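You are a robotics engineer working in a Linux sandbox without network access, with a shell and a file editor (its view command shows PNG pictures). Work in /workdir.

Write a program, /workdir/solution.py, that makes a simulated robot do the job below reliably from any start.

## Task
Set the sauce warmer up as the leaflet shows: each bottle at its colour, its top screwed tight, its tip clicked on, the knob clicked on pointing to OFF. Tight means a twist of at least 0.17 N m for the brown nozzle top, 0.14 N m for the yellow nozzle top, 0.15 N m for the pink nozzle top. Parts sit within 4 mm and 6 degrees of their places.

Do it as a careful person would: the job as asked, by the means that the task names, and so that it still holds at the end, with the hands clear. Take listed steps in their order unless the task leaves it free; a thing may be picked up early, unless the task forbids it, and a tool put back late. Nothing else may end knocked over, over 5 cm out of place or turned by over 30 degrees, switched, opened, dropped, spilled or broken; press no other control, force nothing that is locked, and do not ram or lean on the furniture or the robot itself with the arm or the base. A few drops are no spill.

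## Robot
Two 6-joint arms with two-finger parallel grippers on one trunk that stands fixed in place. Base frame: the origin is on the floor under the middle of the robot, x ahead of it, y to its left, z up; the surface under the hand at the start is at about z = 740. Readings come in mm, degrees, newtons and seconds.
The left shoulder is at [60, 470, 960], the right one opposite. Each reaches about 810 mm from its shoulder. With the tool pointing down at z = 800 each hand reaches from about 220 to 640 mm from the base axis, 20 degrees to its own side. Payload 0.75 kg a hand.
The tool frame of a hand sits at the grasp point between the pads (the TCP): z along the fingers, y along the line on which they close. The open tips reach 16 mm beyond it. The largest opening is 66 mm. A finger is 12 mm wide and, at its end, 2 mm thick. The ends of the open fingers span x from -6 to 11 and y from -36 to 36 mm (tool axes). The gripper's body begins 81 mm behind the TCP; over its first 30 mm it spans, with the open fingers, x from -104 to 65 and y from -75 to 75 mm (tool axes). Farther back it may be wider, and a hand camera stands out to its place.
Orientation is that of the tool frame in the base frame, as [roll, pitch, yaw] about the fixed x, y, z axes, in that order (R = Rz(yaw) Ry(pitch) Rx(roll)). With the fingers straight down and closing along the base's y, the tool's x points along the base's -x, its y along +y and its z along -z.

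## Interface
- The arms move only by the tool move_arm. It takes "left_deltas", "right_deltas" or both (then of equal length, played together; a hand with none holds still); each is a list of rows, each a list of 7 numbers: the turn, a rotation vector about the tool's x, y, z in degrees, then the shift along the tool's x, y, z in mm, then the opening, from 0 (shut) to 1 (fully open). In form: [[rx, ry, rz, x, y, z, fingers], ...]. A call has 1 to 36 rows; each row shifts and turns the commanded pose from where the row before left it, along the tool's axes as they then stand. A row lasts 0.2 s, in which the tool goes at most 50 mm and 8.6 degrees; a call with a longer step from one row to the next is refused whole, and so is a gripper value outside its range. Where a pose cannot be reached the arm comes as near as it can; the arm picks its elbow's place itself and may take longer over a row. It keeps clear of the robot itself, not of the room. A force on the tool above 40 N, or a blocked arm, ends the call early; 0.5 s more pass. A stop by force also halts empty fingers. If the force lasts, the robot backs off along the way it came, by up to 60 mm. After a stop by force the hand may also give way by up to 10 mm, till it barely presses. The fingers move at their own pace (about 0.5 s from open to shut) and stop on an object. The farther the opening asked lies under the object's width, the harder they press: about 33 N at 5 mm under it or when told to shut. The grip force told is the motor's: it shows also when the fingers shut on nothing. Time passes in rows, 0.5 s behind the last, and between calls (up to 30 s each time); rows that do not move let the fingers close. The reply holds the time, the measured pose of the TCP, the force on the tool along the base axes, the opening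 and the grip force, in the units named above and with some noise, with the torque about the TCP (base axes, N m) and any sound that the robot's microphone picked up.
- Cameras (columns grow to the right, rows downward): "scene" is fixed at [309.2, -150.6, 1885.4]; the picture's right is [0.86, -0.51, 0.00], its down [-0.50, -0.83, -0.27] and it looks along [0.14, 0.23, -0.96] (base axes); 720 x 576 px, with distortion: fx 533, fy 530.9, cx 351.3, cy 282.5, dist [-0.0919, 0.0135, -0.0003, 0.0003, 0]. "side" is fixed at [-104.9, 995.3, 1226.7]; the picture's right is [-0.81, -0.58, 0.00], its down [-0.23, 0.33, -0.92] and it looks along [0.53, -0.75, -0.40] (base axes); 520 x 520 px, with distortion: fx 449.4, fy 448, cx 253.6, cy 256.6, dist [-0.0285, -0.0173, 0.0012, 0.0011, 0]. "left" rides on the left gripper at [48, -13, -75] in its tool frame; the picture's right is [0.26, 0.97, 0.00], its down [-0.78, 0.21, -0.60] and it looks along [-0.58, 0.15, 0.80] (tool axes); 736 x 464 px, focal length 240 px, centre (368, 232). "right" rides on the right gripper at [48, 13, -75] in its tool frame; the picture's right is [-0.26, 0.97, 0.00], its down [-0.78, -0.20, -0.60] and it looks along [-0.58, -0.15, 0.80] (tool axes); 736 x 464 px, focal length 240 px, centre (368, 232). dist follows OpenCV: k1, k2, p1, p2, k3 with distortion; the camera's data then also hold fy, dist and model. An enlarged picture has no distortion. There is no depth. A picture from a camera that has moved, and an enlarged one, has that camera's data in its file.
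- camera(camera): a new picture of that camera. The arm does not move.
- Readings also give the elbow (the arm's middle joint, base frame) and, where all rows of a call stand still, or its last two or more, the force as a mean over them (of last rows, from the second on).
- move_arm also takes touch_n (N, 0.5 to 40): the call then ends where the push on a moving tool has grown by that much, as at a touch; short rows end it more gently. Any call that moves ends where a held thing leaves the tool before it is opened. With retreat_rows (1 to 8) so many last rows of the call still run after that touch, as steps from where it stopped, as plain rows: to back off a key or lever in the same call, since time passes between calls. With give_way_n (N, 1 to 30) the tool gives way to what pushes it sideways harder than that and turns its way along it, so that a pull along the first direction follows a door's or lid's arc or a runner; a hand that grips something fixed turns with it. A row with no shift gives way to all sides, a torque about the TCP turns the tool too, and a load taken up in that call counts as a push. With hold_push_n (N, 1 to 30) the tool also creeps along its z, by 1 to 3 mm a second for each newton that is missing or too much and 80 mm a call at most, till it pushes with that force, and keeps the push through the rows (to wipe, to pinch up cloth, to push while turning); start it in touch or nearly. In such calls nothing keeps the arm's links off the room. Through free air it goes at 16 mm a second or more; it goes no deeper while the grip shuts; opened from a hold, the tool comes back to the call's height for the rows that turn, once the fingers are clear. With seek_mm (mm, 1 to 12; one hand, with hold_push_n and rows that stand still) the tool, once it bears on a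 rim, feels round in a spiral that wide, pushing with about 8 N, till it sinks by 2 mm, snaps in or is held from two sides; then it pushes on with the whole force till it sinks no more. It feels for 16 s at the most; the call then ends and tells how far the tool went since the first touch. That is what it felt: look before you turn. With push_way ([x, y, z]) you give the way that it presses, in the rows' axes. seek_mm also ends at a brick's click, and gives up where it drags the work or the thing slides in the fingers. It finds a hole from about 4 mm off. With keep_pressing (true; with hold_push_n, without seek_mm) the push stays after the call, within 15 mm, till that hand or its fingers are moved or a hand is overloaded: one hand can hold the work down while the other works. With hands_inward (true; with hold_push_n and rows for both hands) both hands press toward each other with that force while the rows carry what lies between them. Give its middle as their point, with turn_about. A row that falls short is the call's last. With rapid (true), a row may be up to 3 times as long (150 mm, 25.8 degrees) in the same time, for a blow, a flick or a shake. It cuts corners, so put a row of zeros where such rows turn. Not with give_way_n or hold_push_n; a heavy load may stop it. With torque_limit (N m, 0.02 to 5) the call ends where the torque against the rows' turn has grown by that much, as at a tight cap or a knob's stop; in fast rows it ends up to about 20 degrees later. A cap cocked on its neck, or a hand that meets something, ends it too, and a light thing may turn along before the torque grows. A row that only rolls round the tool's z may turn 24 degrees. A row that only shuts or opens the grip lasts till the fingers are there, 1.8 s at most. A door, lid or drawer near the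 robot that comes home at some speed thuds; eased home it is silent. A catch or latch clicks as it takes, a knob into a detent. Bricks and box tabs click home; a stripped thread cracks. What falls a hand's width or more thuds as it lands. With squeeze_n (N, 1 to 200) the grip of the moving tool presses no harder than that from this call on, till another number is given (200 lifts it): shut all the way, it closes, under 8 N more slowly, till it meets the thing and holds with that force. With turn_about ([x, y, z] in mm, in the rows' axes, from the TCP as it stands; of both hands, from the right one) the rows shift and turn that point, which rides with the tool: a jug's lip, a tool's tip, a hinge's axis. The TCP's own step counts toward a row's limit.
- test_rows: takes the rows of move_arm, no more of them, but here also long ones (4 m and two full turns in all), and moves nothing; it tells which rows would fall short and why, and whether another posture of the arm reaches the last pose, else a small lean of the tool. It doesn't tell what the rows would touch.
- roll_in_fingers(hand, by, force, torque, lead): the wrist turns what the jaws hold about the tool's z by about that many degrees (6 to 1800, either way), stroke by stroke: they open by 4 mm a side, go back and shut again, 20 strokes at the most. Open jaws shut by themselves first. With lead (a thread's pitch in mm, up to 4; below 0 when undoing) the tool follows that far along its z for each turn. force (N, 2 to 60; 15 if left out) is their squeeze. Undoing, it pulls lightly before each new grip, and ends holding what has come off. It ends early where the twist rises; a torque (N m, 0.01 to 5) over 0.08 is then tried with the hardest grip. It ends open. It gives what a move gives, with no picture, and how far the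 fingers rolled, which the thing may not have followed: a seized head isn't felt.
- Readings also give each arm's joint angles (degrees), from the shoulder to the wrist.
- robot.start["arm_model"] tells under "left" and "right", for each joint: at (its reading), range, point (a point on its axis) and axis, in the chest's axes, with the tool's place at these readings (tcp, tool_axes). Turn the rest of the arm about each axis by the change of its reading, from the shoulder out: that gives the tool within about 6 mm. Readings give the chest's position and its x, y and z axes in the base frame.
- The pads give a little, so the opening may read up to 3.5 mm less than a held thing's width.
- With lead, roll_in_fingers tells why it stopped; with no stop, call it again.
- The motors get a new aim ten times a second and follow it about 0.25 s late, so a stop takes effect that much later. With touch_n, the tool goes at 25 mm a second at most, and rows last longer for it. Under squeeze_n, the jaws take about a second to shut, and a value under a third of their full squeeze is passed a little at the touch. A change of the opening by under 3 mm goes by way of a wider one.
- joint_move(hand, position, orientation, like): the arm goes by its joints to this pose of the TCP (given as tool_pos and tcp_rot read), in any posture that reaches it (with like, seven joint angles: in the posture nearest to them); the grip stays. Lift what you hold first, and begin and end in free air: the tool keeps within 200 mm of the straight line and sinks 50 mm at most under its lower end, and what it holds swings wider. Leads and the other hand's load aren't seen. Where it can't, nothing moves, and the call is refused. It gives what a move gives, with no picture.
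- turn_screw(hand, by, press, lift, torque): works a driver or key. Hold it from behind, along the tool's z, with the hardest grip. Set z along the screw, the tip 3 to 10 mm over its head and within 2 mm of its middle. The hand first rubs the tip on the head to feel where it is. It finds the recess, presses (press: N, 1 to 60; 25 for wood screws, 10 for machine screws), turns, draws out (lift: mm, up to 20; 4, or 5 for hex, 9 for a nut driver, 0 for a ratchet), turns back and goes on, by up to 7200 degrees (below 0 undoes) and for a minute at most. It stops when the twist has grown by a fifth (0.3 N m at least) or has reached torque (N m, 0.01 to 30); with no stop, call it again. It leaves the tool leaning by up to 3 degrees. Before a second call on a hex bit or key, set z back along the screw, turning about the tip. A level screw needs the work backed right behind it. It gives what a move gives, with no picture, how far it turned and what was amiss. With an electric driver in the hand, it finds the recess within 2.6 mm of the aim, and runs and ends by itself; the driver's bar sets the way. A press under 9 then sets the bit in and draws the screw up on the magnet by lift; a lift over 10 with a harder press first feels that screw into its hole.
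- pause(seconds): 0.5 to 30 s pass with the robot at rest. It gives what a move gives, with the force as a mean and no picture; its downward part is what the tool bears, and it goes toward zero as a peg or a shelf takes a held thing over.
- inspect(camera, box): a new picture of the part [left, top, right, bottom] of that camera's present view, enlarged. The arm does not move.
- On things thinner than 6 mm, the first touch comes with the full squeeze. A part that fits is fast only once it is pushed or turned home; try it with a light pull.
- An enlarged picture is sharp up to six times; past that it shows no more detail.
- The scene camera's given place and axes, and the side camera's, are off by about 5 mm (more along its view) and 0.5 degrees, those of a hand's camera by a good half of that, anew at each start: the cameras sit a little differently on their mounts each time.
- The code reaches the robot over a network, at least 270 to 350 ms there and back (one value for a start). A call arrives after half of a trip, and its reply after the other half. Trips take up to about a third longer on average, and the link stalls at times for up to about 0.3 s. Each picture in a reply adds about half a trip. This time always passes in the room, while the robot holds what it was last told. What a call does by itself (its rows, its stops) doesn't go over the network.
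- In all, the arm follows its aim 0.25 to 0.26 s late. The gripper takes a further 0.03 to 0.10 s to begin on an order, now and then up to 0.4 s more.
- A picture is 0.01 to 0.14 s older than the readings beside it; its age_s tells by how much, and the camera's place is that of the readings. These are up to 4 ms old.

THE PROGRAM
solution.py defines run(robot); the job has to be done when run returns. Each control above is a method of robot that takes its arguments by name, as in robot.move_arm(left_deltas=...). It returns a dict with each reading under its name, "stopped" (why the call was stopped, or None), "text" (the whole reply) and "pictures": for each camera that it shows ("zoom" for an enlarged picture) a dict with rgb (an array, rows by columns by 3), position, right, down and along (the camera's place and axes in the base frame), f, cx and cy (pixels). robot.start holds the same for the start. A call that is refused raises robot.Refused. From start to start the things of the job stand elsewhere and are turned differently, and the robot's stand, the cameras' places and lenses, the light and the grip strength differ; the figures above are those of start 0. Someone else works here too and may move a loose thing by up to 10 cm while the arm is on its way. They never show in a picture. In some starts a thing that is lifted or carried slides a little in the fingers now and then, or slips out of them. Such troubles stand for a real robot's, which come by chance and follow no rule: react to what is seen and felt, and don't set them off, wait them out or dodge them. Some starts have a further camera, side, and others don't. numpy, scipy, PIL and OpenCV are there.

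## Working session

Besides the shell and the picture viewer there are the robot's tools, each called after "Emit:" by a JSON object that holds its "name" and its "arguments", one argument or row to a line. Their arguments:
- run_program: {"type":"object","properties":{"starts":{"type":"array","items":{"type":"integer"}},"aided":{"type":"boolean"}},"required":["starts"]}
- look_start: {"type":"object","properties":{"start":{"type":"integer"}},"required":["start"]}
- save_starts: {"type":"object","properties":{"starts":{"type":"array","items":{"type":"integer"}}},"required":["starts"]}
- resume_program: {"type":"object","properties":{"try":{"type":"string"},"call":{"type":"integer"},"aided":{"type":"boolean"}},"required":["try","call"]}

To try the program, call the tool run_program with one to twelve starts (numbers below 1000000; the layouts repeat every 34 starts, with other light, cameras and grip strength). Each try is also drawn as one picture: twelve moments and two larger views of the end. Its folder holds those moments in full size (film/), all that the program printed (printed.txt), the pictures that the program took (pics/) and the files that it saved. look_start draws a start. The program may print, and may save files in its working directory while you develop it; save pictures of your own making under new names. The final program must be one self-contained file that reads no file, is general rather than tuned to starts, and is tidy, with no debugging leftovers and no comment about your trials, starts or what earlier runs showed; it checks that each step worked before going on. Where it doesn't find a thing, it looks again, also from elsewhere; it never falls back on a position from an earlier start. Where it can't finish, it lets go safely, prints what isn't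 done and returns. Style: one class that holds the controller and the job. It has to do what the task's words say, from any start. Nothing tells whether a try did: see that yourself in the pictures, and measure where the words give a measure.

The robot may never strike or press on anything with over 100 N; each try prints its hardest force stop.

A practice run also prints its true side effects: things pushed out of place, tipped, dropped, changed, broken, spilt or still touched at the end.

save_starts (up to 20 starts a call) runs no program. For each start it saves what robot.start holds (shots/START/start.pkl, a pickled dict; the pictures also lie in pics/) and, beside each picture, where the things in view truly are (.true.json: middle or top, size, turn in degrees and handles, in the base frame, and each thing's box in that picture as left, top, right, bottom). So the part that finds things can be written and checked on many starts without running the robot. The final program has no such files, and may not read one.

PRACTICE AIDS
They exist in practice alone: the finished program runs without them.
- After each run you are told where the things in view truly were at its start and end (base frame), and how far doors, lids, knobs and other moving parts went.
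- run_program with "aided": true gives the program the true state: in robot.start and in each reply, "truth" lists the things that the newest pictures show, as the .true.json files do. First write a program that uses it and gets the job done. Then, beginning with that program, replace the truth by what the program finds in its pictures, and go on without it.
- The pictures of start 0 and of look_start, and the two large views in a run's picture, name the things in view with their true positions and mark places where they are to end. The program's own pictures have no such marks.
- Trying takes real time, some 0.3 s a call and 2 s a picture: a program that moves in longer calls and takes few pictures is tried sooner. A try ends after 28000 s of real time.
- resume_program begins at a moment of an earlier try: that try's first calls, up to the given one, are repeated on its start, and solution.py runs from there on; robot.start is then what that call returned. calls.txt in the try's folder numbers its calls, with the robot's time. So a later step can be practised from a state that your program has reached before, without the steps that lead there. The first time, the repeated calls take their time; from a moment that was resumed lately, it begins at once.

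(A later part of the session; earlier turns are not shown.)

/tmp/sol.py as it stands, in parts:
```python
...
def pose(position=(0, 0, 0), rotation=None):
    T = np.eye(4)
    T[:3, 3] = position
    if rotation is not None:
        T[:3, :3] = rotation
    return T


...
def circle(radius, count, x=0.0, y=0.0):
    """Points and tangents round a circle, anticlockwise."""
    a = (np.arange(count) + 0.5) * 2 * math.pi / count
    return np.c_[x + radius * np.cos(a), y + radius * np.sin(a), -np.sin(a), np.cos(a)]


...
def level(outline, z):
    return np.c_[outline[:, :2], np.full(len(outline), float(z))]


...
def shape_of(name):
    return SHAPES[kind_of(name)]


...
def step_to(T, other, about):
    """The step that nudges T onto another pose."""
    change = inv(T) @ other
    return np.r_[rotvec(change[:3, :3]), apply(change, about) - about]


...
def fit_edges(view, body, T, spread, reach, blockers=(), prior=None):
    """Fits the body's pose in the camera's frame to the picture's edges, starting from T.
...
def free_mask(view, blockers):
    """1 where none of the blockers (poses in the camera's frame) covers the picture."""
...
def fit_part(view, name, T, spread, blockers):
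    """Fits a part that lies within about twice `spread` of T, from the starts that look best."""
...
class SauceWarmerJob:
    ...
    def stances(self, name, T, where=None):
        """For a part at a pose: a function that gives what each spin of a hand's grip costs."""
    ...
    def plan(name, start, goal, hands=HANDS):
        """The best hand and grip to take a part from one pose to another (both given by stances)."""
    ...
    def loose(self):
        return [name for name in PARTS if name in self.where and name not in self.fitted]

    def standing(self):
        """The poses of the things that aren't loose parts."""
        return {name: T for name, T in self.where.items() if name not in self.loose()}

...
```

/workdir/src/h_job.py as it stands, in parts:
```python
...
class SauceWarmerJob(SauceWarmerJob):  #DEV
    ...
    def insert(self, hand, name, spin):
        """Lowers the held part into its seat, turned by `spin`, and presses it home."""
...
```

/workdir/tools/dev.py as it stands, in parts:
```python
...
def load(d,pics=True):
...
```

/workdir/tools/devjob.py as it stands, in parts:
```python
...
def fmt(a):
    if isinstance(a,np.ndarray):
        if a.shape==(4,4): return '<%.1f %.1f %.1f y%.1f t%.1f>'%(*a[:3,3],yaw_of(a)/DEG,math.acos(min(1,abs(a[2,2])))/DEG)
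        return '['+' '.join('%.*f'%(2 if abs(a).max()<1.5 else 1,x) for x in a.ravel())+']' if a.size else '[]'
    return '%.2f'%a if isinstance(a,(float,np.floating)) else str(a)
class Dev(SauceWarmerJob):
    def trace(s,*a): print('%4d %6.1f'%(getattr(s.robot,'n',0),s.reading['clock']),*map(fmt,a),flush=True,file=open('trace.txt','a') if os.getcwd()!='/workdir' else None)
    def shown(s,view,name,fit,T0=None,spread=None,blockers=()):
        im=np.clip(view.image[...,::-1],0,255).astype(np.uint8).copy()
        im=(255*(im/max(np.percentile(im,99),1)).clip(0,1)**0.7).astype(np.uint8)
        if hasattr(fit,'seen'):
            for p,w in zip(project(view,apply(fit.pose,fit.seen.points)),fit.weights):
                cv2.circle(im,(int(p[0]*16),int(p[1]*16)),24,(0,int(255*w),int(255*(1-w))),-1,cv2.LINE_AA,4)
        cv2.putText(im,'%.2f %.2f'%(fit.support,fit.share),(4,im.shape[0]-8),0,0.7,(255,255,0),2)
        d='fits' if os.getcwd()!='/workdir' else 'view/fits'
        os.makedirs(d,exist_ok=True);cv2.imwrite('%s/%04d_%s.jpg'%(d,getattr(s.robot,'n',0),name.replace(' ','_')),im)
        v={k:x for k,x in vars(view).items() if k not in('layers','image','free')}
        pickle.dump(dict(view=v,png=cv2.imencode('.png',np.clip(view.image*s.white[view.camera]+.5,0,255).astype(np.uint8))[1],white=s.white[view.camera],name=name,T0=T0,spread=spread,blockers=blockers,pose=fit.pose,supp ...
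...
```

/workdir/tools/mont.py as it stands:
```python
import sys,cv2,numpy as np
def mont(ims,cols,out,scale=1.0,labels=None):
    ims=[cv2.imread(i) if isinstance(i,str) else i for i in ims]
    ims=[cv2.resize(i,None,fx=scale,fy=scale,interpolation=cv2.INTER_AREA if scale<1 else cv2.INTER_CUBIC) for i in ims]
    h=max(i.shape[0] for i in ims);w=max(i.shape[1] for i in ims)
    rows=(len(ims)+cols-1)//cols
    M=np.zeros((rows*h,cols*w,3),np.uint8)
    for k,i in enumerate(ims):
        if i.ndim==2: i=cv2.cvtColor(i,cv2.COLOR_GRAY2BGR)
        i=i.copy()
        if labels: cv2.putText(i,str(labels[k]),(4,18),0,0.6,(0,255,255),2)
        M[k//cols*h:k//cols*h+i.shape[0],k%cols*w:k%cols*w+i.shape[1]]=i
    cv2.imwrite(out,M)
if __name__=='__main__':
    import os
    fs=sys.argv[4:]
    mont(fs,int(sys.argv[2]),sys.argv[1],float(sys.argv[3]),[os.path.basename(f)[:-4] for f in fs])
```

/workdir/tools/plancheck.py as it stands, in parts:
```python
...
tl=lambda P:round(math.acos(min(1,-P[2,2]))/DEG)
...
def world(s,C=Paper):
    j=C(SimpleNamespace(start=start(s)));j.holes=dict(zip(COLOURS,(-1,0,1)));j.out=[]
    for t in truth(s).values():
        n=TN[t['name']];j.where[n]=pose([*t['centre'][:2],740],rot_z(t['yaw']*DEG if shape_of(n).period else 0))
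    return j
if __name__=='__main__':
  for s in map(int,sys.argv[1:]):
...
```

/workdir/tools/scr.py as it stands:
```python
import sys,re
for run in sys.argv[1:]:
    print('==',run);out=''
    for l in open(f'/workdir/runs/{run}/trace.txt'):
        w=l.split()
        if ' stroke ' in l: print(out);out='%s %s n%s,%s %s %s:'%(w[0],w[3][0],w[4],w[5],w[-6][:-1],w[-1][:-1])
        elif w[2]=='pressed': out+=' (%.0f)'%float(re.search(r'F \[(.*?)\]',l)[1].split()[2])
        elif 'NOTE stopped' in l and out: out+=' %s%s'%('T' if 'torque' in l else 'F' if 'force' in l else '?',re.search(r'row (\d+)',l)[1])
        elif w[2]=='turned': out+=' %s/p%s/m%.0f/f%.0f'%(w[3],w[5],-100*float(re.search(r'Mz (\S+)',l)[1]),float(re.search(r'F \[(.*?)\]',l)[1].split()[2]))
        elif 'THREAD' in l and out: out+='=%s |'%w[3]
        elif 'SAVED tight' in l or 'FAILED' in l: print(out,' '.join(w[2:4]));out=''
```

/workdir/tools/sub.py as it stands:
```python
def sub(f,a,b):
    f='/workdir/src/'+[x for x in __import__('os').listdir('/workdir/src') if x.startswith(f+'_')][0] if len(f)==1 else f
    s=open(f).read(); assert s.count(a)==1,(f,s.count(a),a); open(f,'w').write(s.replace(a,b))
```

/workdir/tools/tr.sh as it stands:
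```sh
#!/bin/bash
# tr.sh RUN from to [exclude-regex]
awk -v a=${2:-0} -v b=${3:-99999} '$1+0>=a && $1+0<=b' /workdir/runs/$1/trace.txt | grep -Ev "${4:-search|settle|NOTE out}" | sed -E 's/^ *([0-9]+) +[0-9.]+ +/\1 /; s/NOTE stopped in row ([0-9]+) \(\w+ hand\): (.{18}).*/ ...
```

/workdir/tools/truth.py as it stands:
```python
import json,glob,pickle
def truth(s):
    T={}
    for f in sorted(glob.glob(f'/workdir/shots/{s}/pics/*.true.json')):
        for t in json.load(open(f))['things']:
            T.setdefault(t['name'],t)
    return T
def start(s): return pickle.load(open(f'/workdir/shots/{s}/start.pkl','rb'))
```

```bash
cd /workdir && python3 tools/scr.py 027_start7 027_start12; for s in 8 10 31 18; do echo == $s; tools/tr.sh 027_start$s 39 999 | grep -A4 -E "slide " | grep -E "slid|shut|STOP|FAILED" | cut -c1-150; done
```

```text
== 027_start7

233 l n36,11 t0.0 t0.0:=0 | (16) 280/p5/m9/f21=272 | (14) 560/p5/m8/f16=177 | (13) 840/p5/m19/f15=-16 | (29) T4 852/p13/m-4/f3=-11 | (31) T3 856/p14/m-6/f2=-8 | (30) T3 860/p14/m-7/f3=-7 | SAVED tight

345 l n20,11 t4.0 t4.0:=0 | (5) 152/p5/m7/f5=140 | (11) 304/p5/m4/f6=286 | (17) 456/p5/m3/f7=67 | (17) 608/p5/m1/f8=209 | (15) 760/p5/m9/f11=-21 | (17) 912/p5/m6/f6=-21 | (22) T5 924/p13/m-5/f2=-10 | (22) F5 936/p14/m-2/f4=-9 | (33) T3 936/p12/m-1/f1=-8 | (20) T3 940/p12/m-6/f1=-8 | SAVED tight

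462 l n16,11 t30.0 t16.0:=0 | (13) 120/p5/m14/f9=111 | (18) 240/p5/m18/f9=228 | (9) 360/p5/m13/f8=-19 | (12) 480/p5/m6/f8=96 | (18) 600/p5/m15/f10=212 | (18) 720/p5/m26/f10=320 | (11) 840/p5/m25/f9=-20 | (16) 960/p5/m18/f9=-20 | (12) 1080/p5/m32/f10=-18 | (29) T3 1088/p13/m-5/f-0=-12 | (32) T3 1092/p14/m4/f2=-8 | F8 (4) 1092/p14/m2/f4=-7 | (27) T3 1092/p12/m3/f1=-7 | SAVED tight
== 027_start12

263 l n36,11 t0.0 t0.0:=0 | (16) 280/p5/m3/f17=277 | (12) 560/p5/m5/f15=192 | (13) 840/p5/m18/f21=-13 | (22) 880/p13/m14/f23=-10 | (25) 920/p14/m16/f27=-9 | (16) 1200/p8/m17/f17=-8 | (32) 1240/p16/m31/f30=-5 | (33) T3 1248/p18/m-12/f6=-4 | F8 (5) 1248/p18/m-3/f5=-4 | (34) T3 1252/p16/m-5/f2=1 | (33) T3 1260/p16/m-7/f2=1 | SAVED tight

409 l n36,11 t0.0 t0.0:=0 | (18) 280/p5/m1/f15=277 | (12) 560/p5/m5/f16=191 | (14) 840/p5/m9/f16=-14 | (32) T4 848/p13/m-4/f2=-9 | (31) T3 852/p14/m-3/f0=-5 | (28) T3 856/p14/m-8/f0=-6 | SAVED tight

501 l n36,11 t0.0 t0.0:=0 | (10) 280/p5/m-1/f16=278 | (15) 560/p5/m11/f12=192 | (16) 840/p5/m17/f9=-16 | (29) T9 868/p13/m-13/f7=-6 | (33) 908/p14/m24/f24=-5 | (34) T3 912/p15/m-14/f6=-2 | (29) T3 916/p16/m-14/f8=-2 | SAVED tight
 FAILED look_at_seat:30
== 8
58 slide <479.8 77.6 739.9 y-92.3 t0.1> <399.9 80.8 739.9 y-92.3 t0.1>
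63 shut 24.30 24.30 [0.18 -0.48 0.62]
64 slid <365.5 79.6 820.5 y89.7 t1.8> F [24.8 -13.2 -3.9] Mz -0.202 op 24.30
72 slide <416.8 91.9 740.2 y-89.0 t0.6> <399.9 80.8 739.9 y-92.3 t0.1>
81 shut 24.30 24.50 [0.3 2.1 2.0]
82 slid <361.7 81.4 820.8 y90.2 t0.9> F [22.1 -9.6 -0.1] Mz -0.396 op 24.30
90 slide <416.1 91.8 740.0 y-89.0 t0.4> <399.9 80.8 739.9 y-92.3 t0.1>
96 slide <430.1 9.8 740.0 y-89.1 t0.0> <399.9 80.8 739.9 y-92.3 t0.1>
105 shut 24.30 24.20 [0.72 -0.41 -1.14]
106 slid <343.1 62.5 820.0 y86.2 t0.9> F [15.0 -26.9 -6.5] Mz 0.198 op 24.30
134 slide <395.9 70.9 740.5 y-94.0 t0.1> <479.8 77.6 739.9 y-92.3 t0.1>
143 shut 24.30 23.80 [0.2 1.0 -2.0]
144 STOP 8 the force on the t
144 FAILED glide:144 < slide_warmer:314 < clear_ahead:340 < assemble:253 < work:288 the left arm was stopped in row 8 (left hand): the force on the to
== 10
58 slide <470.4 36.1 740.1 y-90.5 t0.0> <410.4 36.6 740.1 y-90.5 t0.0>
63 shut 24.40 25.00 [-0.29 0.49 0.70]
64 slid <377.4 35.0 819.6 y91.3 t1.7> F [26.6 -18.2 -5.4] Mz -0.160 op 24.40
72 slide <423.9 46.4 740.0 y-89.2 t0.2> <410.4 36.6 740.1 y-90.5 t0.0>
79 shut 24.40 24.60 [-0.02 1.28 -0.95]
80 slid <369.2 35.8 817.7 y90.8 t0.7> F [-0.3 18.1 -2.2] Mz -0.043 op 24.40
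88 slide <422.2 46.0 740.1 y-88.7 t0.1> <410.4 36.6 740.1 y-90.5 t0.0>
96 shut 24.40 25.10 [-0.22 0.75 0.12]
97 slid <367.8 34.3 818.8 y90.9 t0.7> F [1.1 14.1 5.2] Mz -0.182 op 24.40
105 slide <422.0 46.1 739.8 y-88.7 t0.2> <410.4 36.6 740.1 y-90.5 t0.0>
112 shut 24.40 24.80 [-0.55 0.93 -0.89]
113 slid <367.7 34.2 817.8 y90.8 t0.7> F [16.7 -8.5 -1.5] Mz -0.392 op 24.40
121 slide <422.1 45.9 740.1 y-88.7 t0.2> <470.4 36.1 740.1 y-90.5 t0.0>
128 shut 24.40 25.00 [0.15 -0.21 -0.94]
129 STOP 14 the force on the t
129 FAILED glide:144 < slide_warmer:314 < clear_ahead:340 < assemble:253 < work:288 the left arm was stopped in row 14 (left hand): the force on the t
== 31
40 slide <460.9 90.0 740.2 y-90.0 t0.2> <410.9 90.0 740.3 y-90.0 t0.2>
45 shut 24.30 29.00 [0.37 0.08 -0.31]
46 slid <374.1 85.6 819.8 y91.7 t1.4> F [21.2 -12.2 -6.8] Mz -0.108 op 24.30
54 slide <420.2 99.1 740.5 y-88.4 t0.5> <410.9 90.0 740.3 y-90.0 t0.2>
63 shut 24.30 29.20 [0.49 0.29 0.43]
64 slid <367.6 85.1 819.4 y91.5 t0.5> F [-4.9 20.0 0.5] Mz -0.234 op 24.30
72 slide <419.9 99.1 740.4 y-88.5 t0.4> <410.9 90.0 740.3 y-90.0 t0.2>
80 shut 24.30 29.10 [0.83 0.87 0.70]
81 slid <367.4 85.9 819.9 y91.5 t0.7> F [-4.9 20.8 4.2] Mz -0.204 op 24.30
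89 slide <419.7 99.2 740.4 y-88.5 t0.4> <410.9 90.0 740.3 y-90.0 t0.2>
97 shut 24.30 29.10 [0.22 0.01 0.50]
98 slid <367.1 84.6 819.4 y91.5 t0.8> F [5.0 5.3 -3.2] Mz -0.102 op 24.30
157 slide <419.4 98.9 740.3 y-88.5 t0.4> <460.9 90.0 740.2 y-90.0 t0.2>
165 shut 24.30 29.70 [0.29 0.58 -1.27]
166 STOP 6 the force on the t
166 FAILED glide:144 < slide_warmer:314 < clear_ahead:340 < assemble:253 < work:288 the left arm was stopped in row 6 (left hand): the force on the to
== 18
40 slide <472.7 106.0 739.9 y-89.4 t0.0> <452.4 135.8 739.9 y-89.4 t0.0>
45 shut 24.20 32.90 [-0.67 -0.56 0.02]
46 slid <399.0 115.4 819.5 y89.8 t1.4> F [18.2 -22.9 -7.4] Mz 0.196 op 24.40
54 slide <450.8 129.4 739.8 y-90.5 t0.2> <452.4 135.8 739.9 y-89.4 t0.0>
60 shut 50.80 32.90 [1.28 0.28 -0.53]
85 slide <450.8 129.4 739.8 y-90.5 t0.2> <472.7 106.0 739.9 y-89.4 t0.0>
93 shut 24.20 33.10 [-0.41 -0.60 0.50]
94 slid <412.5 101.4 818.8 y92.2 t2.6> F [-25.1 24.4 7.5] Mz -0.285 op 24.50
95 STOP 3 the force on the t
101 slide <466.0 112.6 739.5 y-86.4 t1.6> <472.7 106.0 739.9 y-89.4 t0.0>
108 shut 24.20 32.90 [-0.18 -1.20 1.49]
109 slid <414.8 96.7 821.2 y92.5 t1.4> F [-16.8 14.0 11.7] Mz -0.518 op 24.40
117 slide <466.5 115.9 740.7 y-86.9 t0.7> <472.7 106.0 739.9 y-89.4 t0.0>
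126 shut 24.40 33.20 [-0.73 0.76 1.40]
127 STOP 4 the force on the t
127 FAILED glide:144 < slide_warmer:314 < clear_ahead:340 < assemble:253 < work:288 the left arm was stopped in row 4 (left hand): the force on the to
```

```bash
cd /workdir && cat > /tmp/v.py <<'E'
import sys; sys.path.insert(0,'/workdir/tools')
from devjob import *
for s in (8,10,31,18):
    L=load(f'/workdir/runs/027_start{s}',False)
    for i,(n,k,r) in enumerate(L):
        if r.get('stopped'):
            for j in range(i-2,min(i+2,len(L))):
                n,k,r=L[j]
                if 'left_tool_pos' in r: print(s,j,n,len(k.get('left_deltas',[])),r['left_tool_pos'],r['left_tcp_rot'],r['left_wrist_force'],r['left_torque'],r['left_joint angles'])
E
python3 /tmp/v.py; tools/tr.sh 027_start12 0 999 | grep -B12 -A14 FAILED
```

```text
8 142 move_arm 3 [336.9, 63.9, 820.4] [-176.7, 1.6, 85.6] [-2.8, 4.1, 2.4] [-0.18, -0.26, -0.02] [54.2, 37.6, 0.0, 80.6, 4.0, 62.9, -42.1]
8 143 move_arm 3 [337.7, 64.2, 820.3] [-176.6, 1.7, 85.5] [4.2, -4.2, 6.0] [0.36, 0.13, -0.11] [54.1, 37.7, 0.0, 80.5, 4.1, 62.8, -42.3]
8 144 move_arm 24 [342.4, 61.3, 819.7] [-174.9, 1.2, 85.7] [12.3, -14.8, 3.2] [0.3, 0.03, 0.07] [53.5, 39.6, 0.0, 77.1, 5.0, 65.9, -43.0]
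8 145 joint_move 0 [342.3, 61.3, 819.7] [-175.0, 1.2, 85.7] [-3.7, 5.3, -5.0] [-0.28, -0.17, 0.03] [53.5, 39.5, 0.0, 77.2, 5.0, 65.8, -43.0]
10 127 move_arm 3 [368.4, 42.1, 819.6] [-178.0, -0.5, 95.8] [2.7, -5.5, 3.8] [0.36, 0.14, -0.07] [53.6, 44.9, 0.0, 66.8, 1.6, 69.8, -31.2]
10 128 move_arm 3 [368.8, 42.3, 819.3] [-178.0, -0.5, 95.9] [5.4, -5.0, 6.4] [0.22, 0.49, -0.12] [53.6, 44.9, 0.0, 66.9, 1.5, 69.7, -31.1]
10 129 move_arm 15 [398.9, 25.2, 819.5] [-176.4, -0.6, 94.1] [15.6, -18.2, 4.6] [0.13, -0.03, 0.06] [51.8, 53.5, 0.0, 50.3, 2.7, 78.8, -34.7]
10 130 joint_move 0 [398.9, 25.1, 819.5] [-176.4, -0.6, 94.3] [4.8, -5.1, -1.1] [0.18, -0.18, 0.03] [51.8, 53.5, 0.0, 50.3, 2.7, 78.7, -34.5]
31 164 move_arm 3 [370.9, 77.7, 816.9] [176.9, 0.4, 88.8] [-2.2, 1.5, 2.7] [-0.2, -0.14, 0.0] [52.4, 37.6, 0.0, 81.3, -2.5, 58.9, -37.5]
31 165 move_arm 3 [371.5, 78.0, 816.6] [176.9, 0.5, 88.8] [3.1, -5.2, 6.0] [0.52, 0.17, -0.02] [52.4, 37.6, 0.0, 81.4, -2.5, 58.8, -37.6]
31 166 move_arm 13 [373.5, 76.3, 815.7] [178.8, -0.7, 88.2] [8.0, -10.7, 5.6] [0.21, 0.0, 0.02] [52.0, 39.4, 0.0, 78.2, -1.6, 62.3, -39.1]
31 167 joint_move 0 [373.4, 76.3, 815.8] [178.8, -0.7, 88.2] [-3.3, 5.0, -2.7] [-0.55, -0.59, 0.01] [52.0, 39.4, 0.0, 78.2, -1.6, 62.2, -39.1]
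18 93 move_arm 3 [395.8, 122.2, 820.9] [-177.4, 1.7, 90.1] [1.9, -4.3, 9.8] [0.3, 0.49, -0.09] [44.8, 36.0, 0.0, 83.5, 3.4, 61.3, -46.9]
18 94 move_arm 11 [411.1, 104.8, 820.2] [-175.3, -0.3, 92.5] [-25.8, 24.9, 8.2] [-0.33, -0.54, 0.28] [44.8, 42.0, 0.0, 72.4, 3.4, 69.1, -44.0]
18 95 move_arm 3 [412.4, 103.2, 820.0] [-175.9, -0.4, 92.3] [-2.5, 1.2, 2.7] [-0.14, -0.44, 0.02] [45.1, 42.2, 0.0, 72.1, 2.9, 68.9, -43.8]
18 96 joint_move 0 [412.3, 103.2, 820.0] [-175.9, -0.4, 92.3] [-3.8, 2.8, -0.3] [-0.01, -0.16, 0.08] [45.1, 42.2, 0.0, 72.1, 2.9, 68.9, -43.8]
18 125 move_arm 3 [415.2, 105.6, 823.1] [-177.0, 0.9, 93.3] [12.6, -12.4, -6.1] [-0.23, -0.09, 0.06] [44.7, 40.8, 0.0, 73.9, 3.0, 66.6, -43.3]
18 126 move_arm 3 [412.5, 105.5, 822.9] [-176.7, 0.7, 93.2] [4.1, -5.9, -3.9] [-0.09, -0.05, 0.07] [44.8, 40.8, 0.0, 74.0, 3.2, 67.0, -43.3]
18 127 move_arm 5 [414.5, 103.2, 822.4] [-176.5, 0.0, 93.1] [10.4, -11.1, 3.9] [0.33, 0.15, 0.0] [44.9, 41.7, 0.0, 72.4, 2.8, 68.3, -43.1]
18 128 joint_move 0 [414.4, 103.1, 822.4] [-176.5, 0.1, 93.2] [-3.8, 3.0, 0.1] [0.08, -0.05, 0.05] [45.0, 41.7, 0.0, 72.4, 2.8, 68.2, -43.0]
569 STOP 3 the torque grew by
569 turned 916 push 16 [ 0.7  0.  -0.2] <466.2 172.6 920.4 y160.4 t0.2> F [10.5 -9.0 7.6] Mz 0.141 op 38.90
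573 THREAD -2 bottle yaw -14 [458.0, 170.0, 921.0] 0
576 measure pink top 0.74 1.00 <464.8 172.8 899.3 y-95.2 t0.3> [2.1 -2.0 -0.0] 
576 seated pink top [2.1 -1.9 -0.0] 0.08 -0.00
576 SAVED tight pink top
576 plan brown tip 1.86 left True <1.7 -1.0 21.7 y150.0 t0.0> <474.5 314.8 931.1 y24.8 t0.0>
578 measure brown tip 0.85 1.00 <266.1 56.0 739.8 y-0.0 t0.1> [1.08 -0.01 -0.20] 
583 shut 12.40 33.20 [-0.08 0.31 -0.48]
585 held brown tip 0.78 0.66 [-0.96 0.06 -0.24] [0.18 0.10 -0.00] 12.40
587 held brown tip 0.77 0.66 [-0.07 0.03 0.11] [0.06 0.04 -0.00] 12.40
588 measure brown top 0.36 0.95 <475.5 315.6 898.7 y-95.2 t0.0> [1.00 0.79 0.32] 
588 FAILED look_at_seat:30 < insert:85 < place:143 < assemble:256 < work:288 the brown top isn't where it was
588 SAVED failed588
590 held brown tip 0.80 0.64 [0.01 -0.00 0.00] [-0.01 0.04 0.00] 12.40
592 held brown tip 0.85 0.62 [-0.01 -0.01 0.04] [0.03 -0.01 0.00] 12.40
594 set down [-0.3 0.1 -2.5]
600 measure housing 0.83 0.38 <459.9 214.7 740.8 y-95.0 t0.1> [-0.47 -0.20 0.64] 
600 plan brown tip 1.36 left True <1.7 -1.0 21.7 y150.0 t0.0> <474.5 314.8 931.1 y24.8 t0.0>
602 measure brown tip 0.80 1.00 <315.3 579.8 738.7 y60.0 t0.1> [-1.29 -0.24 -1.27] 
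607 shut 12.40 33.40 [-1.27 0.04 -0.01]
609 held brown tip 0.82 0.64 [-0.65 -0.02 0.70] [-0.45 0.09 0.00] 12.40
611 held brown tip 0.79 0.62 [-0.20 0.08 0.38] [-0.16 0.05 -0.00] 12.40
612 measure brown top 0.34 0.98 <475.2 315.5 898.5 y-95.2 t0.1> [0.70 0.68 0.04] 
617 held brown tip 0.84 0.61 [-0.01 0.03 0.04] [0.01 0.18 -0.00] 12.40
617 sunk 0.2 off [-0.1 -0.5] <474.6 314.3 963.0 y174.8 t0.7> F [-5.4 2.5 7.9] Mz 0.046 op 12.40
619 held brown tip 0.84 0.61 [-0.00 -0.00 0.02] [-0.03 -0.07 0.00] 12.40
```

```bash
cd /workdir && cat > /tmp/v.py <<'E'
import sys; sys.path.insert(0,'/workdir/tools')
from plancheck import *
for s in range(int(sys.argv[1]),34,2):
    j=world(s);o=[]
    for n in j.loose():
        st=j.stances(n,j.where[n],j.standing());p=j.plan(n,st,st)
        if p.cost>8.5: o.append('%s %.1f %s %s'%(n,p.cost,(p.hand[0],tl(p.take)) if p.cost<99 else '',(inv(j.where['housing'])@j.where[n])[:2,3].round()))
    if o: print(s,o)
E
python3 /tmp/v.py 0 & python3 /tmp/v.py 1; wait
```

```text
11 ['pink tip inf  [ 60. 115.]']
13 ["yellow bottle 8.6 ('r', 60) [242.  77.]"]
31 ['brown tip inf  [31. 95.]', 'pink tip inf  [131. 108.]']
8 ['brown tip inf  [ 49. 106.]']
10 ['pink tip inf  [  1. 122.]']
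18 ['pink tip inf  [137.  96.]']
```

View /workdir/runs/027_start8/film.png

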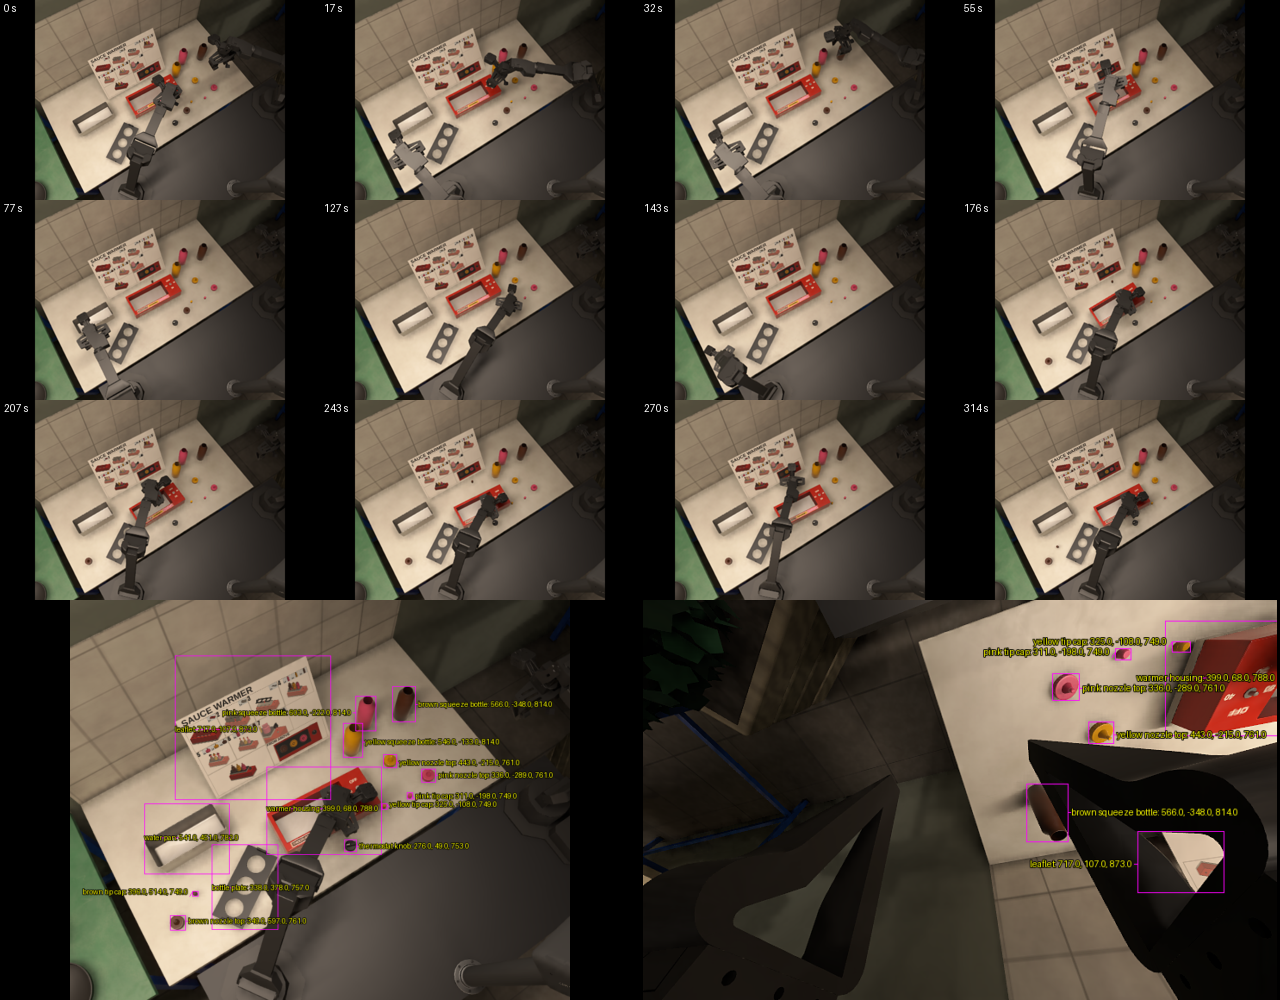

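```bash
cd /workdir && tools/tr.sh 027_start18 46 86 "search|NOTE out" | head -40; python3 - <<'E'
import sys; sys.path.insert(0,'/workdir/tools')
from devjob import *
L=load('/workdir/runs/027_start18',False)
for j in range(54,64):
    n,k,r=L[j]
    if 'left_tool_pos' in r: print(j,n,len(k.get('left_deltas',[])),[round(x[6]*66) for x in k.get('left_deltas',[])[-1:]],r['left_tool_pos'],r['left_wrist_force'],r['left_opening'],r['left_gripper_force'])
E
python3 tools/mont.py view/m.png 2 0.9 runs/027_start12/fits/0588_brown_top.jpg runs/027_start12/fits/0612_brown_top.jpg runs/027_start18/fits/0054*.jpg runs/027_start18/fits/0056*.jpg
```

```text
46 slid <399.0 115.4 819.5 y89.8 t1.4> F [18.2 -22.9 -7.4] Mz 0.196 op 24.40
46 settle [-0.2 7.8 -0.9] [1.23 0.65 0.80]
47 settle [0.6 6.7 -0.6] [1.15 0.55 0.76]
48 settle [1.7 4.4 -0.7] [0.88 0.32 0.79]
54 measure housing 0.85 0.62 <450.8 129.4 739.8 y-90.5 t0.2> [-0.10 -0.85 -0.88] 
54 slide <450.8 129.4 739.8 y-90.5 t0.2> <452.4 135.8 739.9 y-89.4 t0.0>
54 aside yellow bottle 2.36 right <0.5 0.3 114.5 y-150.0 t6.0> <276.0 -0.0 740.0 y30.0 t0.0>
57 measure yellow bottle 0.85 1.00 <526.2 -139.2 740.4 y-0.0 t0.0> [0.25 0.17 0.39] 
58 settle [-0.6 0.1 -2.2] [0.06 0.01 0.09]
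59 settle [-0.66 0.10 -0.18] [0.15 -0.15 0.16]
60 shut 50.80 32.90 [1.28 0.28 -0.53]
62 held yellow bottle 0.74 1.00 [-0.35 0.00 -0.50] [-0.01 0.29 0.00] 50.80
64 held yellow bottle 0.80 1.00 [0.00 -0.05 0.03] [0.01 0.01 -0.00] 50.80
65 settle [0.52 0.20 -0.35] [-0.11 0.22 -0.04]
66 set down [0.50 0.66 0.31]
70 aside pink tip 13.64 right <-1.3 -5.0 23.7 y-105.0 t32.0> <336.9 -120.0 740.0 y30.0 t0.0>
72 measure pink tip 0.82 1.00 <571.9 -29.4 739.3 y0.0 t0.0> [0.27 -0.05 -0.65] 
73 settle [-0.10 0.57 0.12] [0.22 0.38 -0.12]
74 settle [-1.00 -0.10 0.32] [0.19 0.31 -0.01]
75 shut 12.60 32.80 [1.9 1.2 -0.1]
77 held pink tip 0.86 0.68 [-1.6 -0.2 -0.7] [-1.18 -0.12 0.08] 12.60
79 held pink tip 0.88 0.68 [0.08 -0.01 0.08] [-0.39 0.01 0.03] 12.60
80 settle [-0.69 0.87 -1.38] [0.25 0.34 0.39]
81 set down [1.6 0.4 0.1]
85 slide <450.8 129.4 739.8 y-90.5 t0.2> <472.7 106.0 739.9 y-89.4 t0.0>
55 move_arm 17 [66] [264.3, 512.6, 1090.0] [9.3, 1.4, 4.3] 66.0 0.0
56 move_arm 0 [] [263.7, 512.7, 1089.5] [7.6, 0.7, 3.6] 66.0 0.1
58 move_arm 0 [] [263.3, 512.8, 1089.3] [6.0, 1.2, 2.1] 66.0 0.0
59 move_arm 0 [] [263.1, 513.0, 1089.4] [6.1, 0.1, 2.5] 66.0 0.1
60 move_arm 0 [] [263.0, 513.0, 1089.4] [5.2, 0.6, 2.9] 66.0 0.0
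61 move_arm 0 [] [262.9, 513.0, 1089.4] [5.8, 0.6, 1.7] 66.0 0.1
63 move_arm 0 [] [262.6, 512.9, 1089.3] [3.5, 0.5, 0.6] 66.0 0.1[ WARN:0@0.015] global loadsave.cpp:275 findDecoder imread_('runs/027_start18/fits/0056*.jpg'): can't open/read file: check file path/integrity
Traceback (most recent call last):
  File "/workdir/tools/mont.py", line 17, in <module>
    mont(fs,int(sys.argv[2]),sys.argv[1],float(sys.argv[3]),[os.path.basename(f)[:-4] for f in fs])
    ~~~~^^^^^^^^^^^^^^^^^^^^^^^^^^^^^^^^^^^^^^^^^^^^^^^^^^^^^^^^^^^^^^^^^^^^^^^^^^^^^^^^^^^^^^^^^^^
  File "/workdir/tools/mont.py", line 4, in mont
    ims=[cv2.resize(i,None,fx=scale,fy=scale,interpolation=cv2.INTER_AREA if scale<1 else cv2.INTER_CUBIC) for i in ims]
         ~~~~~~~~~~^^^^^^^^^^^^^^^^^^^^^^^^^^^^^^^^^^^^^^^^^^^^^^^^^^^^^^^^^^^^^^^^^^^^^^^^^^^^^^^^^^^^^^^
cv2.error: OpenCV(4.12.0) /io/opencv/modules/imgproc/src/resize.cpp:4208: error: (-215:Assertion failed) !ssize.empty() in function 'resize'
```

View /workdir/view/m.png

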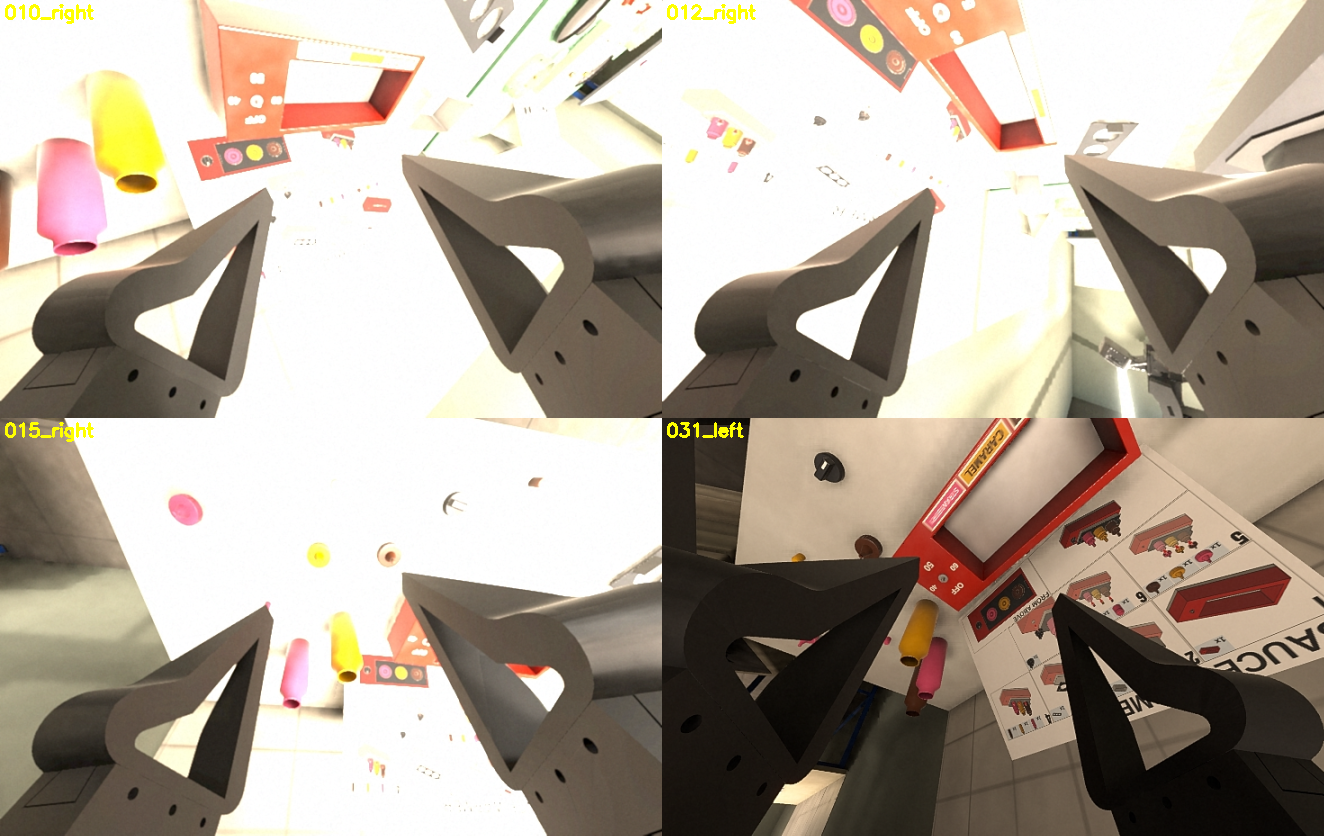

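```bash
cd /workdir && python3 tools/mont.py view/m.png 2 0.8 runs/027_start12/fits/0588_brown_top.jpg $(ls runs/027_start7/fits/*brown_top.jpg | tail -1); cat runs/02[47]_*/trace.txt | grep " measure " | awk '{n=$4; s=$5; h=$6; if (s !~ /^[0-9.]+$/) {n=$4"_"$5; s=$6; h=$7}; print n, s, h}' | sort | awk '{a[$1]=a[$1]" "$2} END {for (k in a) print k, substr(a[k],1,70)}' | sort
```

```text
brown_bottle  0.33 0.83 0.83 0.83 0.84 0.84 0.85 0.85 0.85 0.85 0.86 0.86 0.86 0.86
brown_tip  0.72 0.73 0.75 0.76 0.77 0.77 0.77 0.78 0.78 0.79 0.79 0.80 0.80 0.82
brown_top  0.34 0.36 0.38 0.39 0.62 0.64 0.72 0.72 0.74 0.74 0.75 0.76 0.76 0.76
housing  0.00 0.00 0.00 0.40 0.46 0.47 0.48 0.48 0.67 0.67 0.68 0.68 0.68 0.69
knob  0.34 0.39 0.51 0.60 0.62 0.62 0.62 0.63 0.64 0.64 0.67 0.68 0.73 0.74
pan  0.00 0.00 0.00 0.00 0.00 0.00 0.00 0.62 0.69 0.69 0.70 0.70 0.70 0.71
pink_bottle  0.67 0.84 0.84 0.86 0.86 0.86 0.86 0.86 0.86 0.86 0.87 0.87 0.88 0.88
pink_tip  0.64 0.65 0.68 0.68 0.68 0.71 0.72 0.76 0.78 0.78 0.80 0.82 0.82 0.82
pink_top  0.54 0.59 0.60 0.60 0.61 0.62 0.63 0.64 0.65 0.65 0.65 0.65 0.66 0.67
plate  0.02 0.03 0.73 0.74 0.79 0.80 0.80 0.80 0.81 0.81 0.81 0.82 0.82 0.82
yellow_bottle  0.74 0.74 0.80 0.80 0.82 0.84 0.84 0.85 0.85 0.85 0.85 0.86 0.87 0.87
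yellow_tip  0.78 0.79 0.81 0.82 0.83 0.83 0.83 0.84 0.84 0.85 0.85 0.85 0.85 0.85
yellow_top  0.46 0.72 0.73 0.73 0.74 0.74 0.75 0.75 0.75 0.76 0.77 0.77 0.77 0.77
```

View /workdir/view/m.png

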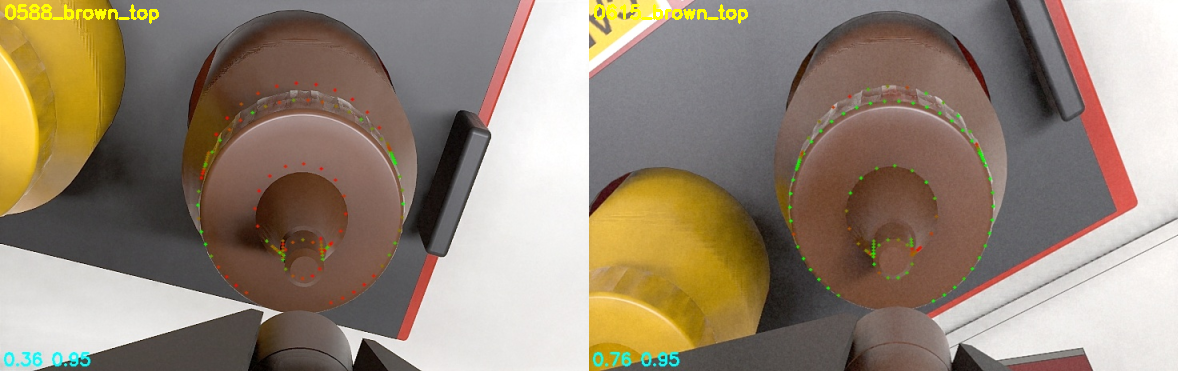

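```bash
cd /workdir && cat > tools/refit.py <<'E'
"""refit.py MAXSUPPORT RUNGLOB... : runs fit_part again on saved fits"""
import sys; sys.path.insert(0,'/workdir/tools')
from devjob import *
def loadfit(f):
    d=pickle.load(open(f,'rb'));v=SimpleNamespace(**d['view'],layers={})
    v.image=cv2.imdecode(d['png'],1).astype(np.float32)/np.float32(d['white'])
    v.free=free_mask(v,d['blockers'][:1]);d['v']=v;return d
def files(globs,lo,hi):
    for g in globs:
        for f in sorted(glob.glob(f'/workdir/runs/{g}/fits/*.pkl')):
            if lo<pickle.load(open(f,'rb'))['support']<hi: yield f
if __name__=='__main__':
    j=Dev.__new__(Dev);j.robot=SimpleNamespace(n=0)
    for f in files(sys.argv[2:],0.1,float(sys.argv[1])):
        d=loadfit(f);n=d['name'].replace(' held','');t=time.time()
        fit=fit_part(d['v'],n,d['T0'],d['spread'],d['blockers'])
        j.white={d['v'].camera:d['white']};j.robot.n+=1;j.shown(d['v'],n,fit)
        print(j.robot.n,f[14:-4].replace('/fits',''),'%.2f -> %.2f'%(d['support'],fit.support),fmt((d['eye']@fit.pose-d['eye']@d['pose'])[:3,3]),'%.1fs'%(time.time()-t))
E
cat > /tmp/e.py <<'E'
import sys; sys.path.insert(0,'/workdir/tools')
from sub import sub
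sub('d','''    """Fits a part that lies within about twice `spread` of T, from the starts that look best."""
    body = shape_of(name)
''','''    """Fits a part that lies within about twice `spread` of T: from the starts that look best and,
    as long as that helps a poor fit, from all round it."""
    def merit(fit):
        return fit.support - 0.01 * np.sum(np.linalg.solve(spread, step_to(T, fit.pose, body.middle)) ** 2)

    body = shape_of(name)
''')
sub('d','''    fits = [fit_edges(view, body, poses[k], spread, 1 + step, blockers, T) for k in (1000, *starts)]
    return max(fits, key=lambda fit: fit.support
               - 0.01 * np.sum(np.linalg.solve(spread, step_to(T, fit.pose, body.middle)) ** 2))
''','''    best = max((fit_edges(view, body, poses[k], spread, 1 + step, blockers, T) for k in (1000, *starts)),
               key=merit)
    for radius in (1.5, 3.0, 1.5):
        if 0 < best.support < 0.72:
            best = max([best] + [fit_edges(view, body, best.pose @ pose(shift), spread, 1, blockers, T)
                                 for shift in level(circle(radius, 8), 0)], key=merit)
    return best
''')
E
python3 /tmp/e.py; rm -rf view/fits; python3 tools/refit.py 0.62 '024_start[2-8]*' '027*'
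```

```text
Traceback (most recent call last):
  File "/workdir/tools/refit.py", line 17, in <module>
    j.white={d['v'].camera:d['white']};j.robot.n+=1;j.shown(d['v'],n,fit)
                                                    ~~~~~~~^^^^^^^^^^^^^^
  File "/workdir/tools/devjob.py", line 26, in shown
    pickle.dump(dict(view=v,png=cv2.imencode('.png',np.clip(view.image*s.white[view.camera]+.5,0,255).astype(np.uint8))[1],white=s.white[view.camera],name=name,T0=T0,spread=spread,blockers=blockers,pose=fit.pose,support=fit.support,eye=s.eye(view)),open('%s/%04d_%s.pkl'%(d,getattr(s.robot,'n',0),name.replace(' ','_')),'wb'))
                                                                                                                                                                                                                                            ~~~~~^^^^^^
  File "/workdir/src/f_look.py", line 32, in eye
    return forward(view.camera, view.read + self.offsets[view.camera]) @ self.mount(view.camera)
                                            ^^^^^^^^^^^^
AttributeError: 'Dev' object has no attribute 'offsets'
```

```bash
cd /workdir && sed -i "s/j.robot.n+=1;j.shown/j.eye=lambda v:d['eye'];j.robot.n+=1;j.shown/" tools/refit.py && python3 tools/refit.py 0.62 '024_start[2-8]*' '027*'
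```

```text
1 024_start2/0042_pan 0.62 -> 0.62 [0.00 0.00 0.00] 0.5s
2 024_start2/0047_pan_held 0.43 -> 0.62 [0.04 0.75 0.69] 0.3s
3 024_start2/0049_pan_held 0.52 -> 0.54 [-0.12 0.43 0.04] 0.3s
4 024_start2/0056_pan_held 0.57 -> 0.61 [0.03 0.74 -0.03] 0.3s
5 024_start2/0391_pink_top 0.59 -> 0.60 [-0.04 0.06 0.04] 0.6s
6 024_start2/0397_pink_top_held 0.58 -> 0.70 [-0.11 0.33 0.20] 0.4s
7 024_start30/0110_brown_bottle 0.33 -> 0.91 [2.4 -0.8 0.6] 0.7s
8 024_start30/0945_pink_top_held 0.61 -> 0.64 [0.07 -0.37 -0.15] 0.4s
9 024_start30/1166_knob 0.60 -> 0.60 [0.00 0.00 0.00] 0.6s
10 024_start30/1181_knob_held 0.62 -> 0.63 [-0.06 -0.07 0.04] 0.4s
11 024_start5/0050_pan_held 0.17 -> 0.32 [4.5 -6.5 -8.6] 0.3s
12 024_start5/0091_pan_held 0.57 -> 0.67 [-2.7 -2.9 -0.9] 0.3s
13 024_start7/0572_pink_top 0.60 -> 0.62 [0.01 0.11 0.12] 0.6s
14 024_start8/0047_pan_held 0.57 -> 0.58 [0.29 -0.46 -0.18] 0.3s
15 024_start8/0373_brown_top 0.39 -> 0.64 [-1.1 2.4 -0.1] 0.6s
16 027_start10/0131_housing_held 0.37 -> 0.42 [0.1 3.1 3.1] 0.4s
17 027_start12/0051_pan_held 0.57 -> 0.64 [0.04 0.35 -0.79] 0.3s
18 027_start12/0058_pan_held 0.61 -> 0.62 [-0.03 -0.01 -0.02] 0.3s
19 027_start12/0473_pink_top 0.60 -> 0.61 [-0.14 0.05 0.12] 0.6s
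20 027_start12/0588_brown_top 0.36 -> 0.76 [1.28 0.48 -0.30] 0.3s
21 027_start12/0612_brown_top 0.34 -> 0.77 [1.6 0.6 0.1] 0.3s
22 027_start12/0630_brown_top 0.38 -> 0.76 [1.11 0.26 -0.08] 0.3s
23 027_start12/0691_yellow_top 0.46 -> 0.79 [-0.84 0.17 0.74] 0.3s
24 027_start12/0728_knob 0.62 -> 0.62 [0.00 0.00 0.01] 0.5s
25 027_start12/0733_knob_held 0.57 -> 0.59 [-0.06 -0.11 -0.60] 0.3s
26 027_start12/0735_knob_held 0.59 -> 0.60 [-0.01 -0.01 -0.05] 0.3s
27 027_start12/0741_knob_held 0.59 -> 0.60 [0.01 0.09 -0.35] 0.3s
28 027_start12/0748_knob 0.62 -> 0.62 [0.00 0.00 0.00] 0.5s
29 027_start7/0440_pink_top 0.54 -> 0.57 [-0.43 0.66 0.58] 0.6s
30 027_start7/0462_pink_top 0.61 -> 0.63 [0.02 0.06 -0.04] 0.6s
31 027_start7/0467_pink_top 0.62 -> 0.63 [-0.03 -0.02 0.03] 0.6s
32 027_start7/0719_knob 0.34 -> 0.56 [-1.5 2.2 -1.3] 0.5s
33 027_start7/0725_knob 0.39 -> 0.54 [-0.05 0.11 -0.36] 0.5s
34 027_start7/0731_knob 0.51 -> 0.51 [0.00 0.00 0.00] 0.5s
35 027_start7/0749_knob_held 0.57 -> 0.58 [0.07 0.04 -0.08] 0.3s
36 027_start7/0751_knob_held 0.61 -> 0.62 [-0.05 -0.02 0.13] 0.3s
37 027_start7/0758_knob 0.62 -> 0.62 [0.00 0.00 0.00] 0.5s
38 027_start8/0092_housing 0.40 -> 0.42 [-0.1 2.1 1.0] 0.6s
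```

```bash
cd /workdir && python3 tools/mont.py view/m.png 3 0.62 view/fits/003[2345]*.jpg view/fits/0029*.jpg view/fits/0003*.jpg; tools/tr.sh 027_start7 700 780 | grep -v "tip"
```

```text
700 measure knob 0.73 1.00 <336.8 -29.9 739.9 y73.3 t0.3> [1.01 0.54 -0.09] 
706 shut 8.80 33.40 [-0.5 0.9 -3.3]
708 held knob 0.64 0.78 [-0.31 -0.08 -0.02] [0.09 0.08 0.24] 8.80
710 held knob 0.72 0.78 [-0.10 -0.01 0.06] [0.02 0.58 -0.02] 8.80
712 set down [0.7 -1.7 -0.0]
716 plan knob 8.50 right True <3.0 -1.7 21.3 y-30.0 t24.0> <524.5 -19.2 826.5 y-87.7 t0.0>
719 measure knob 0.34 1.00 <289.6 -7.2 739.5 y-32.9 t0.1> [1.9 -5.3 -0.5] 
723 plan knob 8.56 right True <3.0 -1.7 21.3 y-30.0 t24.0> <524.5 -19.2 826.5 y-87.7 t0.0>
725 measure knob 0.39 1.00 <288.2 -5.0 738.8 y17.6 t0.2> [0.1 -1.9 -1.2] 
729 plan knob 8.70 right True <3.0 -1.7 21.3 y-30.0 t24.0> <524.5 -19.2 826.5 y-87.7 t0.0>
731 measure knob 0.51 1.00 <288.5 -4.9 738.9 y-27.2 t0.3> [3.3 7.5 -1.1] 
738 shut 32.50 33.20 [-0.23 0.67 -1.40]
740 held knob 0.64 0.91 [-0.99 0.05 0.32] [-0.11 1.00 -0.49] 32.50
742 held knob 0.62 0.91 [0.19 0.05 -0.17] [-0.17 0.38 0.09] 32.50
743 measure housing 0.72 0.32 <514.8 98.4 740.0 y-88.0 t0.5> [1.07 -1.35 0.20] 
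749 held knob 0.57 0.91 [0.01 0.07 -0.05] [-0.69 -0.13 -0.24] 32.50
749 sunk 2.2 off [-0.4 -0.1] <522.1 -23.7 852.7 y-118.8 t25.0> F [-8.4 -7.7 3.3] Mz 0.020 op 32.50
751 held knob 0.61 0.91 [0.04 -0.01 -0.07] [-0.13 -0.05 -0.23] 32.50
751 sunk 5.5 off [-0.2 -0.4] <522.4 -24.0 849.4 y-118.7 t25.0> F [-4.7 -1.3 3.1] Mz 0.017 op 32.50
752 NOTE heard: snap
752 click 3 [-0.1  0.3  1.6] <522.4 -23.3 848.4 y-118.8 t25.0> F [-5.2 -2.8 8.4] Mz 0.049 op 32.50
758 measure knob 0.62 1.00 <523.6 -19.8 827.6 y-87.6 t0.6> [-0.49 0.44 0.35] 
758 seated knob [-0.39 0.46 0.35] 0.53 0.41
758 SAVED knob
771 measure knob 0.63 1.00 <524.0 -19.1 827.1 y-92.6 t0.6> [-0.04 1.12 -0.16] 
771 seated knob [0.05 1.09 -0.16] 0.03 -4.58
```

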